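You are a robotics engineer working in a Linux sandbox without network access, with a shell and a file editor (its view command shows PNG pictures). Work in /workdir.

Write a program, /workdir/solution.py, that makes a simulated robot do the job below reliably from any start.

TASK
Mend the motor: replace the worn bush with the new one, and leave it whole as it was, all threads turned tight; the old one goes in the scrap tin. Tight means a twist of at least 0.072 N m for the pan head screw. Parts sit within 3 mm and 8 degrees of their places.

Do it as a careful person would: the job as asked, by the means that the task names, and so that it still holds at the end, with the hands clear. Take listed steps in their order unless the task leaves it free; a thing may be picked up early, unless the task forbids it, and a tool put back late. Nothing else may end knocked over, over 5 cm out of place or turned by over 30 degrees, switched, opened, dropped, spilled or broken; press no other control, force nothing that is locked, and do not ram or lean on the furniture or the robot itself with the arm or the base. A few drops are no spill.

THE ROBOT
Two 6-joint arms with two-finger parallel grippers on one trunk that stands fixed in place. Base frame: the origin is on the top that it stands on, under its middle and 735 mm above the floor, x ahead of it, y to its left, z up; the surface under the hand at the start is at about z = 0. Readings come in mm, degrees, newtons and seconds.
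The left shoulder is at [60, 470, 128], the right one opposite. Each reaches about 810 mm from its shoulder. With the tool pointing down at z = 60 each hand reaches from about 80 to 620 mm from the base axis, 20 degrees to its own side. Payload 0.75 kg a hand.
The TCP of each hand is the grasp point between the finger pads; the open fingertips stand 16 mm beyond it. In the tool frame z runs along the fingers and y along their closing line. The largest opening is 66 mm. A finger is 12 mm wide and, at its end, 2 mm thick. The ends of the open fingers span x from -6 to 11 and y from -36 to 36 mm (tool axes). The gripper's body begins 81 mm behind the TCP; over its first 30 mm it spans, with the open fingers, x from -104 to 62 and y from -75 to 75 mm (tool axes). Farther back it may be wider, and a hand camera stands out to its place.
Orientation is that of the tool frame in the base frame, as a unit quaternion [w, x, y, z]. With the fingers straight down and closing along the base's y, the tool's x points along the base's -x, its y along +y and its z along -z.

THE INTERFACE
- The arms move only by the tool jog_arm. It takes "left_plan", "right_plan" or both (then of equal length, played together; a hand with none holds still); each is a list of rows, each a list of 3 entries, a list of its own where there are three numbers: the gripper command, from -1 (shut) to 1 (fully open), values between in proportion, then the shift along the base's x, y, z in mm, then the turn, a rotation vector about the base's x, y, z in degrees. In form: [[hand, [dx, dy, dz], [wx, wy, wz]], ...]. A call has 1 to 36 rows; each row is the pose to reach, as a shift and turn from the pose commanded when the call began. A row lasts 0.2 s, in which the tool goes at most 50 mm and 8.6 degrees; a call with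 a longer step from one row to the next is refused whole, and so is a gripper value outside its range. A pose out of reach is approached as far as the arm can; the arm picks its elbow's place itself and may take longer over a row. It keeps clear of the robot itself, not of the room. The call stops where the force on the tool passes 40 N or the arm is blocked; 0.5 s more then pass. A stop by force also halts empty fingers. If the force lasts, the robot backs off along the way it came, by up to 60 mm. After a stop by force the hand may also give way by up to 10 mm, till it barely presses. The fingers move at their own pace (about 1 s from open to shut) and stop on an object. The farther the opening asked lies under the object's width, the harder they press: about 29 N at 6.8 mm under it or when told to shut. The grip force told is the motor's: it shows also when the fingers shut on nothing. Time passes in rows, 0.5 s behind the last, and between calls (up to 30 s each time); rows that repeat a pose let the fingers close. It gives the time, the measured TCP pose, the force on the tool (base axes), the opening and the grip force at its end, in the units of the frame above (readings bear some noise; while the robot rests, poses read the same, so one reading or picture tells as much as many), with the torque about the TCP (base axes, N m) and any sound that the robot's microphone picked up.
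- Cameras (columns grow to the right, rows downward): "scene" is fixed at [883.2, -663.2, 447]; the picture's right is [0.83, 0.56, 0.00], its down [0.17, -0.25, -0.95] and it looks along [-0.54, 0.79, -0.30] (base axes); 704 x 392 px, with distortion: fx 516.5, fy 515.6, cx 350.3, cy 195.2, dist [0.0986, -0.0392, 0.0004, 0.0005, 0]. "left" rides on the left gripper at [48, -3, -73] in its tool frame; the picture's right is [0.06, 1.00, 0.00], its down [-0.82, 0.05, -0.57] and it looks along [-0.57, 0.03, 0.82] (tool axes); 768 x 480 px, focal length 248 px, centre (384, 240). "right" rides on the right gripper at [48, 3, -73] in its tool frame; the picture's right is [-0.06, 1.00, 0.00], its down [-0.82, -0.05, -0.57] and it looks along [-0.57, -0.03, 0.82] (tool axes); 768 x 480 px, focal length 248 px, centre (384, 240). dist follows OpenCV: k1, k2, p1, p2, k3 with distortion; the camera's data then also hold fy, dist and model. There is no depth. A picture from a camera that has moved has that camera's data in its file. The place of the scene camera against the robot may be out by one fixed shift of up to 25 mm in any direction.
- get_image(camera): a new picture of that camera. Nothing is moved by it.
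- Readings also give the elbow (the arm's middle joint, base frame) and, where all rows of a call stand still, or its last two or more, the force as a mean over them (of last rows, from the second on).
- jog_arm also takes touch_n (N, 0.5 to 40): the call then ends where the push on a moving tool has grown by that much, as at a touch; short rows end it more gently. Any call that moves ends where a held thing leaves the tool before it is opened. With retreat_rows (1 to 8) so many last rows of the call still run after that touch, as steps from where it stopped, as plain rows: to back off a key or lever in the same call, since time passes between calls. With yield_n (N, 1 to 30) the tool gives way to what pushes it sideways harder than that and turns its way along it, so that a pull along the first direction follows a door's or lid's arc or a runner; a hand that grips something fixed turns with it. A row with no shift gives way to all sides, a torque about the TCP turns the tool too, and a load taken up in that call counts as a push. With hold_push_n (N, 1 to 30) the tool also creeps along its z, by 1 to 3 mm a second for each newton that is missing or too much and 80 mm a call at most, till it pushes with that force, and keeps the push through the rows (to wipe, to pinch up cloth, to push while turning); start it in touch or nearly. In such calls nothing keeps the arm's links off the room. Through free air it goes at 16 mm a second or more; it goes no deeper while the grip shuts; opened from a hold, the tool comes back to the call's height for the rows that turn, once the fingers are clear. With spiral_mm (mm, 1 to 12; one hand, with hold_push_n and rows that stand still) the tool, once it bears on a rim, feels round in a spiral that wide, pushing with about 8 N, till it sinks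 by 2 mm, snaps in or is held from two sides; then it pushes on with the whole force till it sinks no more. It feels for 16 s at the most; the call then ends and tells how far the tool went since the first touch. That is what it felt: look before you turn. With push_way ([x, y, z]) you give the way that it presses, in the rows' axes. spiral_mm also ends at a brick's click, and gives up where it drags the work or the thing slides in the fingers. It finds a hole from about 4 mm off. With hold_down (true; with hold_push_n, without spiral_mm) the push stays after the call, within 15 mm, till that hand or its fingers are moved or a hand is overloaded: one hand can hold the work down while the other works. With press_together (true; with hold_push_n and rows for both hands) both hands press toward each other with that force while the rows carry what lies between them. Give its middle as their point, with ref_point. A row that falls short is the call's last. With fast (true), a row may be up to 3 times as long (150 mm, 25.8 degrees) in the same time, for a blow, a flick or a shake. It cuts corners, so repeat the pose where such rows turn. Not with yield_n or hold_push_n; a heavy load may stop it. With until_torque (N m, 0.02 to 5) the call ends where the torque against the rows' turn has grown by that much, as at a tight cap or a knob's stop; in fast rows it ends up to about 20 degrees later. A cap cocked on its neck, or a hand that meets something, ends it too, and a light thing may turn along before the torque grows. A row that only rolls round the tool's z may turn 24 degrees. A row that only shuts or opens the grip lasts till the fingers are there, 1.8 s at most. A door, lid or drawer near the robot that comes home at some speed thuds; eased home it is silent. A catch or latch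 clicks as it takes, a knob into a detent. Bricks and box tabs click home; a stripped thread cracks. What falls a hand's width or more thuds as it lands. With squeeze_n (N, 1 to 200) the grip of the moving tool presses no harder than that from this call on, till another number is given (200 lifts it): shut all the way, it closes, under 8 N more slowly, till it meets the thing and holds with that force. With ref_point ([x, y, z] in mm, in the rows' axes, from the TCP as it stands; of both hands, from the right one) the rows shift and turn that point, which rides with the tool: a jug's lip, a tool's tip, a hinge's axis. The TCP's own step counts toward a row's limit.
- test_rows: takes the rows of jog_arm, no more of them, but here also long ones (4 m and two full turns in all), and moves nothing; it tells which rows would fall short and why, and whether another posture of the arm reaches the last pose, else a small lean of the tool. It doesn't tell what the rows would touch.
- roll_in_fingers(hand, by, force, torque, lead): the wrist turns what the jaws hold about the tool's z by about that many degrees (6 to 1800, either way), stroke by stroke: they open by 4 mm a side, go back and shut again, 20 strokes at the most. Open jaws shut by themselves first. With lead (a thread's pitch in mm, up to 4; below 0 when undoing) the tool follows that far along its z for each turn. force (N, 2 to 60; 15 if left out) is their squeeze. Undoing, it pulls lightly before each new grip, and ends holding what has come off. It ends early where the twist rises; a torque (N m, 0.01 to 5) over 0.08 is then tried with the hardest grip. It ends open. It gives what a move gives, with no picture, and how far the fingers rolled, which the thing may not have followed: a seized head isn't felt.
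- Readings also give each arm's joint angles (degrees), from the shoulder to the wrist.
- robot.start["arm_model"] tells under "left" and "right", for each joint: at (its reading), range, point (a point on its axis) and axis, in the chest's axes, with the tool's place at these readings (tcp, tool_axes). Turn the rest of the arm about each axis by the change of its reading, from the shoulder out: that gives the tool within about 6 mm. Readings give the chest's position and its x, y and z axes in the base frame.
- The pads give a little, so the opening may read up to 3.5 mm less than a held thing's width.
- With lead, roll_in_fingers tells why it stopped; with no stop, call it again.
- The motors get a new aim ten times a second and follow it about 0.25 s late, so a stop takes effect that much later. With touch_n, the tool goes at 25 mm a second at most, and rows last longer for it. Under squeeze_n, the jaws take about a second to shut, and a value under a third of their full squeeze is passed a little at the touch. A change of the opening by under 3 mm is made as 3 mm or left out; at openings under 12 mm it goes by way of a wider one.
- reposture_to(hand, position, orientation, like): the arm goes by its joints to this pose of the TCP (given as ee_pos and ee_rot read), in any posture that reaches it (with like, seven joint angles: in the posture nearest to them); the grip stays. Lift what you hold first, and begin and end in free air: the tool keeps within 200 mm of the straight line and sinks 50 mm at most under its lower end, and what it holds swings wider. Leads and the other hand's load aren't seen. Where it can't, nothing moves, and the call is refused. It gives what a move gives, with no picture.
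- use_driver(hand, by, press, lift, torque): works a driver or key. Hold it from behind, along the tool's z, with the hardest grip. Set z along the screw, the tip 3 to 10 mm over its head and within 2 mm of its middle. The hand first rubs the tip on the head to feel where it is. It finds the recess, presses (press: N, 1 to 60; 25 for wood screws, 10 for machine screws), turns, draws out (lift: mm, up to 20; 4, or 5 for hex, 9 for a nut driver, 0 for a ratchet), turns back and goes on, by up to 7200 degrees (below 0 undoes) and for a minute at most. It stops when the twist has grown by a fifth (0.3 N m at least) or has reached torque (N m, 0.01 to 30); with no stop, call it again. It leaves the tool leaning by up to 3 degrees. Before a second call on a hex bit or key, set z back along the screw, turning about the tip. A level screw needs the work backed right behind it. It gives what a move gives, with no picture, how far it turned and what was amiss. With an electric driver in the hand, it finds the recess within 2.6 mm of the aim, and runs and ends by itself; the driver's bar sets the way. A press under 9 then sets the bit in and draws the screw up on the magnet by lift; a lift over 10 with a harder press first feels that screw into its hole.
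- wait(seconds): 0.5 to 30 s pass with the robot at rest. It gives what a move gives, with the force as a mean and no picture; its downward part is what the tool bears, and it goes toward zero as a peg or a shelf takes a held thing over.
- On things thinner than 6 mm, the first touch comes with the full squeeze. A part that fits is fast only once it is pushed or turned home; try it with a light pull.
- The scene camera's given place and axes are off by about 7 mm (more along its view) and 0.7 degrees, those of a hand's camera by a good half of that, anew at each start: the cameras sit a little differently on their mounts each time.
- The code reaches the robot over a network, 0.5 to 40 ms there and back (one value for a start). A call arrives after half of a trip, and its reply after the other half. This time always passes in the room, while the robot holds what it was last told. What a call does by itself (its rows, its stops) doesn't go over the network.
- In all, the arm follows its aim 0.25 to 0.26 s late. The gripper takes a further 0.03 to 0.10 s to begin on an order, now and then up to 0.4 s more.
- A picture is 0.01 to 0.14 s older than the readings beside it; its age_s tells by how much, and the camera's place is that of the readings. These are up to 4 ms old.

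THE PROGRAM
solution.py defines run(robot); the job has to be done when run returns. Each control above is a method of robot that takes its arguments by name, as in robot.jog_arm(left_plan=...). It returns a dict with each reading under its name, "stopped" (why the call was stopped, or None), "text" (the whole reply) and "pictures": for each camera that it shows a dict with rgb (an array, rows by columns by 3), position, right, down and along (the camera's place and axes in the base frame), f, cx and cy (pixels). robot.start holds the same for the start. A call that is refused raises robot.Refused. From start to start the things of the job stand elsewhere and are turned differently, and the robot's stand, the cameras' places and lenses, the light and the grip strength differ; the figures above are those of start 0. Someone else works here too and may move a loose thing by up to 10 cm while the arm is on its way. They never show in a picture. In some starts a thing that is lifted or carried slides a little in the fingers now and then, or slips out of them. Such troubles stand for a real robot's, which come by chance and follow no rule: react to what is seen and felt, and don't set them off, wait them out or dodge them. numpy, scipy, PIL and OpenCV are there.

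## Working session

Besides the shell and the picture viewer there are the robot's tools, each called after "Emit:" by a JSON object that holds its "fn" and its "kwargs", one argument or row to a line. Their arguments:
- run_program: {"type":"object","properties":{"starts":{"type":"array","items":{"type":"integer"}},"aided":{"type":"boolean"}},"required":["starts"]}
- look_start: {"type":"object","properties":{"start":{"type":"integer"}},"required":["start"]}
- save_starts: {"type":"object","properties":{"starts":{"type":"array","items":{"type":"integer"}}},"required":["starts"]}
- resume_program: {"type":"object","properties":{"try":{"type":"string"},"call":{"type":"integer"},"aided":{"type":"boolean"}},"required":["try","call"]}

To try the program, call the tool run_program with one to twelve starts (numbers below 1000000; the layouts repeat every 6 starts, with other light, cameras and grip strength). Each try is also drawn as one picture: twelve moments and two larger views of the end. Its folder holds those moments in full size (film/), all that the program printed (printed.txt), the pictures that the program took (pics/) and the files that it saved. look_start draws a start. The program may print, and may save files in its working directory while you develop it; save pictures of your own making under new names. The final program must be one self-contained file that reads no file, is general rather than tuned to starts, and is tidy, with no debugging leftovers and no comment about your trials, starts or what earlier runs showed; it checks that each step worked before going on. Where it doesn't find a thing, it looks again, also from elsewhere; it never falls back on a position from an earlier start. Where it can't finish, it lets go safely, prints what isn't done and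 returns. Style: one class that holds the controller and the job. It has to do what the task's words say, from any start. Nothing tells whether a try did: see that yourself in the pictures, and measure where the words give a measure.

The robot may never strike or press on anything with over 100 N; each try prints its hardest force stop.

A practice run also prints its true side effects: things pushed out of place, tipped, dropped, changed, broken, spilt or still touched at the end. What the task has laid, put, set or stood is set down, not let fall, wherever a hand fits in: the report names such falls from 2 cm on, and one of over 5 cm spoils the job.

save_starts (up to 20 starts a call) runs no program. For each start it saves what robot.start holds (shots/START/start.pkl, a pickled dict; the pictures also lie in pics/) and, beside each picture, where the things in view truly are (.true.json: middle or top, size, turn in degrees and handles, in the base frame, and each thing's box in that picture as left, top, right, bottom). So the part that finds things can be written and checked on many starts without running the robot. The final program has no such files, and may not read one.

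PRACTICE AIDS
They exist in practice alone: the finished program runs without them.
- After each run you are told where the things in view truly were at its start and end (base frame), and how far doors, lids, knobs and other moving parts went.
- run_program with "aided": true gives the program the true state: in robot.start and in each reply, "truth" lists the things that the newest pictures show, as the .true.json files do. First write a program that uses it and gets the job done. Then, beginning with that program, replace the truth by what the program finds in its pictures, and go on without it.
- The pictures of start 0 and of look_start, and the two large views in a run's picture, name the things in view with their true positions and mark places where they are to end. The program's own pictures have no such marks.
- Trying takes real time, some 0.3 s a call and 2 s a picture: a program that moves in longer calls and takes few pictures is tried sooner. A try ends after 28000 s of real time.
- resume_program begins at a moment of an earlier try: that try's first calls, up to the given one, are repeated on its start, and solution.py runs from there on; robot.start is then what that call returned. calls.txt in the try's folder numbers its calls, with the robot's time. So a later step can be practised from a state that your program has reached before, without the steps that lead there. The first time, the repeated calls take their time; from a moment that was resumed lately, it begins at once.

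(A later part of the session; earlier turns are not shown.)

```bash
cd /workdir && sed -n 420,860p dev/core.py
```

```text
        if free and not done:
            raise Stopped(f"the {hand} arm was stopped on its way")
        if free:
            self.learn_band(hand, before, heading)

    def glide(self, hand, place, axes=None, point=TIP, step=25.0, free=True):
        """Carries a point of the tool along a straight line."""
        origin, origin_axes = self.pose(hand, point)
        swing = np.zeros(3) if axes is None else turn_of(axes @ origin_axes.T)
        count = int(max(np.linalg.norm(place - origin) / step, np.linalg.norm(swing) / 6.0)) + 1
        shares = np.arange(1, count + 1) / count
        poses = [(origin + (place - origin) * share, turn(swing * share) @ origin_axes) for share in shares]
        self.follow(hand, poses, point, free)

    def lean_and_roll(self, hand):
        place, axes = self.pose(hand)
        lean = np.degrees(np.arcsin(axes[:, 2] @ unit((place - self.shoulder[hand]) * [1, 1, 0])))
        roll = bearing(self.attitude(hand, place, lean).T @ axes[:, 0])
        return lean, roll

    def travel(self, hand, place, lean=0.0, roll=None, step=30.0, free=True):
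        """Carries the fingertips along a straight line, leaning more than asked only where the reach demands.
        Without a roll, the tool also keeps its sideways slant."""
        origin, origin_axes = self.pose(hand)
        first = np.array(self.lean_and_roll(hand))
        last = np.array([max(lean, self.least_lean(hand, place)), first[1] if roll is None else roll])
        rest = turn_of(origin_axes @ self.attitude(hand, origin, *first).T)
        swing = np.linalg.norm(np.r_[last - first, rest]) + abs(bearing(place - self.shoulder[hand]) - bearing(origin - self.shoulder[hand]))
        count = int(max(np.linalg.norm(place - origin) / step, swing / 6.5)) + 1
        poses, straighten = [], roll is not None
        for share in np.arange(1, count + 1) / count:
            way, (lean, roll) = origin + (place - origin) * share, first + (last - first) * share
            poses.append((way, turn(rest * (1 - share * straighten)) @ self.attitude(hand, way, max(lean, self.least_lean(hand, way)), roll)))
        self.follow(hand, poses, free=free)

    def rise(self, hand, z, step=12.0):
        """Lifts the fingertips straight up to a height."""
        place = self.pose(hand)[0]
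        if place[2] < z - 4:
            self.travel(hand, np.r_[place[:2], z], self.lean_and_roll(hand)[0], step=step, free=False)

    def must_keep_high(self, hand, place):
        """Whether the way to a place leads past the motor or over the parts that are laid out."""
        way = np.linspace(self.pose(hand)[0], place, 20)
        return hand == "right" or np.linalg.norm(way[:, :2] - self.motor[:2], axis=1).min() < 115

    def go_over(self, hand, place, lean, roll=0.0):
        """Takes the fingertips up, across and down to a place, high enough to clear what they pass."""
        height = SAFE_Z if self.must_keep_high(hand, place) else LOW_Z
        if np.linalg.norm((place - self.pose(hand)[0])[:2]) > 20 or abs(self.lean_and_roll(hand)[1] - roll) > 20:
            self.rise(hand, height, step=25.0)
            self.travel(hand, np.r_[place[:2], max(height, place[2])], lean, roll)
        self.travel(hand, place, lean, roll)

    def poise(self, hand, place, axes):
        """Takes the fingertips well above a place, and only there slants the tool to these axes."""
        self.go_over(hand, place + 65 * UP, 12.0, bearing(self.attitude(hand, place).T @ axes[:, 0]))
        self.glide(hand, place + 45 * UP, axes)

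    def resting_place(self, hand):
        return np.array([400.0, 330.0 * np.sign(self.shoulder[hand][1]), 230.0])

    def withdraw(self, hand):
        """Takes a hand up and out to its own side."""
        self.rise(hand, SAFE_Z)
        self.travel(hand, self.resting_place(hand), 0.0, 0.0)

    def settle(self, hand, place, axes, point=TIP, within=0.4, height=0.8, angle=2.0, tries=14):
        """Taps the sticking joints along till a point of the tool rests at a place. Tells whether it does."""
        scale, known = 1 / np.array([within, within, height, angle, angle, angle]), self.band_shift[hand].copy()
        for attempt in range(tries + 1):
            before = self.joints[hand]
            position, now_axes, jacobian = self.forward(hand, before + self.errors[hand][:6])
            arm = now_axes @ point
            miss = np.r_[place - position - arm, turn_of(axes @ now_axes.T)] * scale
            self.log("  settle", miss / scale)
            if max(np.linalg.norm(miss[:2]), abs(miss[2]), np.linalg.norm(miss[3:])) < 1:
                self.log("settled", attempt, miss / scale)
                return True
            if attempt == tries:
                self.log("UNSETTLED", attempt, miss / scale)
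                self.band_shift[hand] = known
                return False
            jacobian[:3] += np.radians(np.cross(jacobian[3:].T, arm)).T
            step = self.cheapest_step(jacobian * scale[:, None], miss)
            heading = np.sign(step)
            nominal = self.band(hand, before)
            band = nominal + self.band_shift[hand]
            middle = before + band.mean(0)
            tap = middle + heading * 0.6 * (band[1] - band[0]) + 1.4 * step
            if not self.send(hand, [tap, middle + step]):
                return False
            short = np.clip(step - (self.joints[hand] - before), -0.3, 0.3)
            for j in np.flatnonzero(heading):
                self.band_shift[hand][int(heading[j] > 0), j] += 0.6 * short[j]
            width = np.diff(self.band_shift[hand], axis=0)[0]
            kept = np.clip(width, *(np.diff(nominal, axis=0) * [[-0.4], [0.8]]))
            self.band_shift[hand] = self.band_shift[hand].mean(0) + kept * [[-0.5], [0.5]]

    @staticmethod
    def cheapest_step(jacobian, miss):
        """The joint step that makes up a miss while moving as few joints as it can."""
        best = (np.inf, None)
        lever = np.linalg.norm(jacobian, axis=0)
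        for choice in range(1, 64):
            used = [j for j in range(6) if choice >> j & 1]
            step = np.zeros(6)
            part = jacobian[:, used]
            step[used] = np.linalg.solve(part.T @ part + 0.5 * np.eye(len(used)), part.T @ miss)
            doubt = lever * (TAP_SCATTER + 0.15 * np.abs(step)) * (step != 0)
            cost = np.sum((jacobian @ step - miss) ** 2) + 0.5 * step @ step + 0.5 * doubt @ doubt
            best = min(best, (cost, step), key=lambda entry: entry[0])
        return best[1]

    def push_home(self, hand):
        """Bears straight down, harder and harder, till the held part snaps in or the push is firm."""
        before, snaps, height = self.joints[hand], self.snaps, self.pose(hand)[0][2]
        rest = before + self.band(hand, before).mean(0)
        per_newton = -SOFTNESS * self.forward(hand, before)[2][2]
        for force in (15, 20, 25, 30, 35):
            ran = self.send(hand, [rest + force * per_newton] * 3)
            self.log("push", force, self.reading[hand + "_ft_force"], self.pose(hand)[0] - self.on_shaft(height), self.snaps - snaps)
            if not ran or self.snaps > snaps or self.reading[hand + "_ft_force"][2] > 31 or self.pose(hand)[0][2] < height - 4:
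                break
        self.send(hand, [self.joints[hand] + self.band(hand, self.joints[hand]).mean(0)] * 2)

    def press_down(self, hand, place, axes, point, limit, radii):
        """Lowers a point of the tool toward a place, stirring while it stays above a height. Tells whether it got below."""
        self.glide(hand, place, axes, point, step=2.5, free=False)
        for radius in radii:
            self.log("pressing", radius, self.pose(hand, point)[0] - np.r_[place[:2], limit], self.reading[hand + "_ft_force"], self.gap(hand))
            if self.pose(hand, point)[0][2] < limit:
                break
            circle = place - UP + np.r_[polar(radius, np.arange(0, 361, 45)), [[0, 0, 0]]]
            self.follow(hand, [(way, axes) for way in circle], point, free=False)
        return self.pose(hand, point)[0][2] < limit

    def set_gap(self, hand, gap, **options):
        self.send(hand, [self.aim[hand]], [gap], **options)

    # ---------------------------------------------------------------- cameras

    def place_camera(self, view, errors):
        position, axes, _ = self.forward(view["hand"], view["joints"] + errors[:6])
        mount = turn(errors[9:12]) @ turn(CAMERA_TURN[view["hand"]])
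        return dict(view, at=position + axes @ (CAMERA_AT[view["hand"]] + errors[6:9]), axes=axes @ mount,
                    tcp=position, tool=axes)

    def look(self, hand):
        self.note(self.robot.wait(seconds=0.5))
        picture = self.robot.get_image(camera=hand)["pictures"][hand]
        view = dict(hand=hand, rgb=picture["rgb"].astype(np.float32), f=picture["f"], gap=self.gap(hand),
                    centre=np.array([picture["cx"], picture["cy"]]) - 0.5, joints=self.joints[hand].copy())
        return self.place_camera(view, self.errors[hand])

    def look_down(self, hand, place, height):
        """Looks from straight above a place, past the open fingers."""
        self.set_gap(hand, FULL_GAP)
        axes = self.facing_out(hand, place, 13.0)
        tips = place + height * UP + axes @ (TIP - CAMERA_AT[hand])
        self.go_over(hand, tips, 13.0, CAP_ROLL)
        self.glide(hand, tips, axes)
        return self.look(hand)

    def off_wood(self, view, tone):
        """How far tones are in hue from the board, whose hue is much the same in light and shade."""
        return np.linalg.norm(hue(tone) - self.wood[view["hand"]], axis=-1)

    def tip_corners(self, gap):
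        return np.array([[x, side * gap / 2, TIP[2]] for side in (-1, 1) for x in TIP_CORNERS_X])

    def find_fingertips(self, view):
        """The two corners of each open fingertip in the picture, or None against an unquiet background."""
        grey = view["rgb"].mean(2)
        tone = np.log(cv2.GaussianBlur(grey, (0, 0), 1) + 10)
        guess = project(view, view["tcp"] + self.tip_corners(view["gap"]) @ view["tool"].T)
        flanks = {"right": (((-28, 10), (-7, 21)), ((30, 6.5), (10, 25))),
                  "left": (((-30, 6.5), (-10, 25)), ((28, 10), (7, 21)))}[view["hand"]]
        shifts = np.stack(np.meshgrid(np.arange(-30, 31), np.arange(-30, 31)), -1).reshape(-1, 1, 1, 2)
        across, corners = np.arange(-5, 5.01, 0.25), []
        for (upper, lower), (back, inner), side in zip(guess.reshape(2, 2, 2), unit(flanks), (-1, 1)):
            ends = np.array([[upper + 6 * back, upper + 45 * back],
                             [upper + 0.15 * (lower - upper), upper + 0.85 * (lower - upper)],
                             [lower + 3 * inner, lower + 22 * inner]])
            points = ends[:, :1] + (ends[:, 1:] - ends[:, :1]) * np.linspace(0, 1, 16)[:, None]
            normals = unit(ends[:, 1:] - ends[:, :1])[..., ::-1] * [-1, 1]
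            normals *= np.sign(np.sum(normals * (ends[:, :1] - (upper + lower) / 2 - [15 * side, 5]), -1))[..., None]
            contrast = sample(tone, shifts + points + 2.5 * normals) - sample(tone, shifts + points - 2.5 * normals)
            points = points + shifts[np.clip(contrast, -1, 0.7).mean((1, 2)).argmax(), 0]
            lines = []
            for line, normal in zip(points, normals):
                slope = np.gradient(sample(grey, line[:, None] + normal * across[:, None]), axis=1)
                slope = cv2.GaussianBlur(slope, (9, 1), 2)
                weight = np.clip(slope - 0.5 * slope.max(1, keepdims=True), 0, None) + 1e-9
                edge = line + normal * (weight @ across / weight.sum(1))[:, None]
                fit = cv2.fitLine(edge.astype(np.float32), cv2.DIST_HUBER, 0, 0.01, 0.01).ravel()
                if np.std(edge @ [-fit[1], fit[0]]) > 0.35:
                    return None
                lines.append([-fit[1], fit[0], fit[1] * fit[2] - fit[0] * fit[3]])
            for first, second in zip(lines, lines[1:]):
                corner = np.cross(first, second)
                corners.append(corner[:2] / corner[2])
        return np.array(corners)

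    def calibrate(self, hand, fingertips, sightings, motor):
        """Fits the arm's joint offsets and its camera's mount to fingertips and vents. Gives the motor's place."""
        spread = np.array([1, 1, 1, 3, 3, 6, 3, 3, 3, 0.4, 0.4, 0.4, 20, 20, 1e-3, 10])

        def misfit(values):
            errors, place = values[:12], motor + values[12:]
            parts = [values / spread]
            for view, corners in fingertips:
                view = self.place_camera(view, errors)
                tips = project(view, view["tcp"] + self.tip_corners(view["gap"]) @ view["tool"].T)
                parts.append((tips - corners).ravel() / 0.15)
            for view, points, pixels in sightings:
                world = points @ about_z(place[3]).T + place[:3]
                parts.append((project(self.place_camera(view, errors), world) - pixels).ravel() / np.sqrt(len(points) * 0.03))
            return np.concatenate(parts)

        fit = least_squares(misfit, np.r_[self.errors[hand], np.zeros(4)], loss="soft_l1", f_scale=2.0, x_scale="jac")
        self.errors[hand] = fit.x[:12]
        self.log("calib" if len(sightings) > 5 else "  calib", hand, fit.x[:12], motor + fit.x[12:], np.abs(fit.fun[16:24]).max(), np.std(fit.fun[24:]) if sightings else "")
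        return motor + fit.x[12:]

    def find_vents(self, view):
        grey = cv2.GaussianBlur(view["rgb"].min(2), (0, 0), 0.5)
        ground = cv2.morphologyEx(grey, cv2.MORPH_CLOSE, cv2.getStructuringElement(cv2.MORPH_ELLIPSE, (31, 31)))
        dark = (grey < 0.66 * ground) & (ground > 0.55 * np.percentile(grey, 99.5))
        _, _, boxes, centres = cv2.connectedComponentsWithStats(dark.astype(np.uint8), connectivity=4)
        area = boxes[:, 4]
        return centres[(area > 6) & (area < 700) & (area > 0.4 * boxes[:, 2] * boxes[:, 3])]

    def find_cap(self, view, z, near=None):
        """Finds the cap by its vents. Gives its top's middle, its axes, the vents matched and their pixels."""
        pixels = self.find_vents(view)
        seen = on_level(view, pixels, z)[:, :2]
        keep = np.linalg.norm(seen - (view["at"] if near is None else near)[:2], axis=1) < (450 if near is None else 70)
        pixels, seen = pixels[keep], seen[keep]
        if len(seen) < 12:
            return None
        crowd = (np.linalg.norm(seen[:, None] - seen, axis=2) < 30).sum(1)
        middle = seen[crowd.argmax()]
        best = (0, None, None)
        for scale in (0.94, 1.0, 1.06):
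            for yaw in np.arange(-45, 45, 2.0):
                votes = (seen[:, None] - scale * (VENTS @ about_z(yaw).T)[:, :2] - middle).reshape(-1, 2)
                tally = np.histogram2d(*votes.T, bins=140, range=[[-70, 70]] * 2)[0]
                tally = cv2.GaussianBlur(tally, (0, 0), 1.1)
                if tally.max() > best[0]:
                    best = (tally.max(), middle + np.array(np.unravel_index(tally.argmax(), tally.shape)) - 69.5, yaw, scale)
        _, centre, yaw, scale = best
        centre = view["at"] + (np.r_[centre, z] - view["at"]) / scale
        values = np.r_[centre, 0, 0, 0]

        def vents(values):
            return project(view, values[:3] + VENTS @ (turn(values[3:]) @ about_z(yaw)).T)

        for gate in (5, 3.5, 2, 1.5):
            apart = np.linalg.norm(vents(values)[:, None] - pixels, axis=2)
            found = apart.min(1) < gate
            if found.sum() < 12:
                return None
            matched = pixels[apart.argmin(1)[found]]
            values = least_squares(lambda v: np.r_[(vents(v)[found] - matched).ravel(), v[3:5] * 0.05], values,
                                   loss="soft_l1", f_scale=0.4).x
        return values[:3], turn(values[3:]) @ about_z(yaw), VENTS[found], matched

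    def sight_posts(self, view):
        """Places the open motor by the dark holes of its posts; tells whether they were seen."""
        grid = level_grid(10, 0.25)
        radius = np.linalg.norm(grid, axis=-1)[18:-18, 18:-18]
        hole, rim = radius < 2.3, (radius > 3.3) & (radius < 5.5)
        template = (rim / rim.sum() - hole / hole.sum()).astype(np.float32)
        spokes = polar(SCREW_CIRCLE, np.array(SCREW_ANGLES) + self.motor[3])
        rows, shifts = [], []
        for spoke in spokes:
            patch = sample(view["rgb"].mean(2), project(view, np.r_[self.motor[:2], POST_Z] + spoke + grid))
            match = cv2.matchTemplate(patch.astype(np.float32), template, cv2.TM_CCOEFF_NORMED)
            peak = np.unravel_index(match.argmax(), match.shape)
            self.log("  post", match.max(), np.array(peak[::-1]) / 4 - 4.5)
            if match.max() > 0.6:
                weight = np.clip(match - 0.8 * match.max(), 0, None)
                rows += [[1, 0, -np.radians(spoke[1])], [0, 1, np.radians(spoke[0])]]
                shifts += [weight.sum(side) @ grid[0, 22:-22, 0] / weight.sum() for side in (0, 1)]
        if len(rows) < 4:
            return False
        shift = np.linalg.lstsq(np.array(rows + [[0, 0, 0.3]]), np.r_[shifts, 0], rcond=None)[0]
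        self.log("posts", len(rows) // 2, shift, rows @ shift - shifts)
        if np.abs(rows @ shift - shifts).max() > 0.8:
            return False
        self.motor[[0, 1, 3]] += shift
        return True

    def fit_ring(self, view, ring, foot, spread, axis=UP):
        """Fits a ring's outline to the picture's edges. Gives its foot, its axis and the share of the outline found."""
        image, across = cv2.GaussianBlur(view["rgb"], (0, 0), 0.7), np.arange(-4, 4.01, 0.125)
        values = np.zeros(6)

        def placed(values):
            return foot + values[:3], turn([*values[3:5], 0]) @ axis, values[5]

        for width in (3.0, 1.5, 1.0):
            pixels, normals = ring_outline(view, ring, *placed(values))
            step, level = contrast(image, pixels[:, None] + normals[:, None] * across[:, None], 0.7 * normals[:, None])
            best = (step * np.exp(-0.25 * (across / width) ** 2)).argmax(1)
            edges = pixels + normals * across[best, None]
            weight = np.clip((step / level)[np.arange(len(best)), best] / 0.15, 0, 1)
            fit = least_squares(lambda v: np.r_[np.sum((ring_outline(view, ring, *placed(v))[0] - edges) * normals, 1)
                                                * weight / 0.4, v / np.r_[spread, 0.3]], values, loss="cauchy")
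            values = fit.x
        return *placed(values)[:2], np.mean((np.abs(fit.fun[:-6]) < 2 * weight) & (weight > 0.3))

    def height_on_shaft(self, view, ring):
        """The height of a ring's foot on the shaft: its seat, unless it is seen to have stuck higher up."""
        image, best = cv2.GaussianBlur(view["rgb"], (0, 0), 1.0), (0.47, ring.seat)
        feet = self.on_shaft(ring.seat + 7) + np.arange(SHAFT_Z - ring.seat - 7)[:, None] * UP
        for axis in (UP, *unit(polar(0.4, np.arange(0, 360, 45), 1))):
            for aside in (0 * UP, *polar(1, np.arange(0, 360, 90))):
                score = outline_score(image, view, ring, feet + aside + max(ring.lead, ring.height / 2) * (UP - axis), axis)
                best = max(best, (score.max(), feet[score.argmax(), 2]))
        self.log("on shaft" if best[1] > ring.seat else "  on shaft", ring.name, *best)
        return best[1]

    def is_free(self, ring, places):
        """Which of these places are not known to be taken by the motor or by other parts."""
        free = np.linalg.norm((places - self.motor[:3])[..., :2], axis=-1) > 85
        for other, place in self.places.items():
            if other is not ring and other in LAYOUT:
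                free &= np.linalg.norm((places - place)[..., :2], axis=-1) > (52 if other is BOSS else other.radius) + ring.radius - 3
        return free

    def find_upright(self, view, ring, near, reach):
        """The foot of a ring that stands upright within reach of a place on the board, or None."""
        feet = near + level_grid(reach, max(1.0, reach / 75)).reshape(-1, 3)
        score = outline_score(cv2.GaussianBlur(view["rgb"], (0, 0), 1.0), view, ring, feet) * self.is_free(ring, feet)
        for _ in range(12):
            guess = feet[score.argmax()]
            foot, _, share = self.fit_ring(view, ring, guess, [3, 3, 0.01, 0.01, 0.01])
            facing = polar(ring.radius, bearing(view["at"] - foot) + np.arange(-50, 51, 10), np.linspace(0.2, 0.8, 9)[:, None] * ring.height)
            round_about = tones(view, foot + polar(ring.radius + 25, np.arange(0, 360, 15)))
            wall, board = tones(view, foot + facing).mean((0, 1)), np.median(round_about, 0)
            on_wood = np.mean(self.off_wood(view, round_about) < 0.1)
            tint = np.r_[np.diff(board - wall), np.mean(wall - board)]
            self.log("ring" if score.max() > 0.3 else "  ring", ring.name, foot, score.max(), share, tint[:2], tint[2], on_wood)
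            if (share > (0.72 if reach < 50 else 0.6) and score.max() > 0.38 and on_wood > 0.6
                    and np.linalg.norm((tint - ring.tint) / TINT_SPREAD) < 1):
                return foot
            score[np.linalg.norm(feet - guess, axis=1) < ring.radius] = 0
        return None

    def spots(self, view, ring, area, near, reach):
        """Places near one on the board where a patch of about a thing's area is not wood."""
        points = near + ring.radius * UP + level_grid(reach + 30, 1.0)
        odd = cv2.GaussianBlur(self.off_wood(view, tones(view, points)), (0, 0), 1.0) > 0.09
        _, _, boxes, centres = cv2.connectedComponentsWithStats(np.uint8(odd | ~in_sight(view, points)))
        sizes = boxes[:, 4] / area
        places = np.c_[points[0, 0, :2] + centres, np.full(len(centres), BOARD_Z)]
        return places[(sizes > 0.25) & (sizes < 3.5) & (np.abs(places - near).max(1) < reach) & self.is_free(ring, places)]

    def find_fallen(self, view, ring, near, reach):
        """Finds a ring on its side or on its head. Gives the ground under its middle and its axis, or None."""
        image, best = cv2.GaussianBlur(view["rgb"], (0, 0), 1.0), (0.0,)
        ends = [(ring, 1), (ring._replace(bore=ring.mouth), -1)] if ring.mouth else [(ring, 1)]
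        for spot in self.spots(view, ring, 2 * ring.radius * ring.height, near, reach):
            grounds = spot + level_grid(10, 1.0).reshape(-1, 3)
            for axis in (UP, *polar(1, bearing(view["at"] - spot) + np.arange(-90, 90, 5))):
                feet = grounds if axis is UP else grounds + ring.radius * UP - ring.height / 2 * axis
                for shape, sense in ends:
                    score = outline_score(image, view, shape, feet, axis) + 0.06 * (axis is UP)
                    best = max(best, (score.max(), grounds[score.argmax()], sense * axis), key=lambda entry: entry[0])
        self.log("fallen", ring.name, *best)
        return best[1:] if best[0] > (0.33 if reach < 50 else 0.22) and best[2][2] < 0.5 else None

    def find_ring(self, view, ring, near, reach):
        """The ground under a ring on the board and its axis from foot to top, or None."""
        foot = self.find_upright(view, ring, near, reach)
        if foot is None:
            return self.find_fallen(view, ring, near, reach)
        return self.find_fallen(view, ring, foot, 15) or (foot, UP)

    def find_screw(self, view, near, reach):
        """The ground under the head of a screw that lies on the board and the way from its tip to its head, or None."""
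        best = (0.0,)
        for spot in self.spots(view, SCREW_HEAD, 90.0, near, reach):
            points = spot + 3.5 * UP + level_grid(24, 0.5)
            evidence = np.clip((self.off_wood(view, tones(view, points)) - 0.1) / 0.05, -1, 1)
            evidence[np.linalg.norm(points - spot, axis=-1) > 15] = -1
            best = max(best, match_screw(points, evidence), key=lambda entry: entry[0])
        self.log("lying screw", *best)
        return (best[1] - 3.5 * UP, best[2]) if best[0] > 0.3 else None

    def survey_cap(self, view, top, axes):
        """From a view straight down on the parked cap: its empty holes, and how a screw lies on it, if one does."""
        grid = level_grid(56, 0.5)
        points, radius = top + grid @ axes.T, np.linalg.norm(grid, axis=-1)
        circles = tones(view, top + polar(np.arange(0, 56, 0.5)[:, None], np.arange(-180, 181)) @ axes.T).mean(2)
        on_circles = np.stack([np.degrees(np.arctan2(grid[..., 1], grid[..., 0])) + 180, 2 * radius], -1)
        tone = tones(view, points)
        shade = sample(grey_closing(circles, (1, 70), mode="wrap"), on_circles) - tone.mean(2)
        off_vents = np.min([np.maximum(np.abs((grid - vent) @ unit(vent)) - 2.2,
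                                       np.abs((grid - vent) @ np.cross(UP, unit(vent))) - 3.0) for vent in VENTS], 0)
        solid, holes, in_holes = (off_vents > 0.8) & (radius < 51), [], np.zeros_like(radius)
        for hole in polar(SCREW_CIRCLE, SCREW_ANGLES):
            apart = np.linalg.norm(grid - 1.015 * hole, axis=-1)
            in_holes += apart < 5.5
            self.log("hole", shade[apart < 2].mean(), shade[np.abs(apart - 3.7) < 0.5].mean())
            if shade[np.abs(apart - 3.7) < 0.5].mean() < 0.17 * shade[apart < 2].mean():
                holes.append(top + axes @ hole)
                solid &= apart > 3.8
        evidence = (2 * grey_closing(np.clip((shade - 0.13) / 0.16, 0, 1) * solid, 6) - 1) * solid + 0.3 * (off_vents < -0.7)
        evidence[(~solid & ((shade > 1.35) | (self.off_wood(view, tone) < 0.13))) | (radius < 17)] = -1
        score, head, axis = match_screw(points, evidence - 0.6 * in_holes)
        head = head + (view["at"] - head) * [1, 1, 0] * SCREW_HEAD.radius / (view["at"] - head)[2]
        self.log("stray", score, head - top, bearing(axis))
        return holes, (head, unit(axis * [1, 1, 0])) if score > 0.25 else None

    def head_patches(self, view, level):
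        """What is seen round each post's axis on a level, and how like a round head each of these patches is."""
        grid = level_grid(8, 0.25)
        disc = np.clip(np.linalg.norm(grid[5:-5, 5:-5], axis=-1) - SCREW_HEAD.radius, -1, 1).astype(np.float32)
        patches = [cv2.GaussianBlur(tones(view, self.screw_place(angle) + (level - CAP_Z) * UP + grid).mean(2), (0, 0), 3)
                   for angle in SCREW_ANGLES]
        return patches, np.array([likeness(patch, disc) for patch in patches])

    def standing_screws(self, view):
        """The angles of the loose screws that stand in their posts, as all did when first seen from above."""
        patches, roundness = self.head_patches(view, CAP_Z + THREAD_LENGTH + 3)
        self.loose_heads = self.loose_heads or [patch[5:-5, 5:-5] for patch in patches]
        scores = (roundness + list(map(likeness, patches, self.loose_heads))) / 2
        self.log("standing", scores)
        return [angle for angle, score in zip(SCREW_ANGLES, scores) if score > 0.75]

    def red_patches(self, view):
        """The convex outlines of the red patches in view, on the level of the tin's rim."""
        grid = np.r_[view["tcp"][:2], TIN_RIM_Z] + level_grid(220, 2.0)
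        red, green, blue = np.moveaxis(tones(view, grid), -1, 0)
        mask = in_sight(view, grid) & (red - green > np.maximum(0.2, 2.5 * (green - blue)))
        mask = cv2.morphologyEx(mask.astype(np.uint8), cv2.MORPH_OPEN, np.ones((3, 3)))
        return [np.float32(grid[0, 0, :2] + 2 * cv2.convexHull(outline)[:, 0])
                for outline in cv2.findContours(mask, cv2.RETR_EXTERNAL, cv2.CHAIN_APPROX_SIMPLE)[0]]
```

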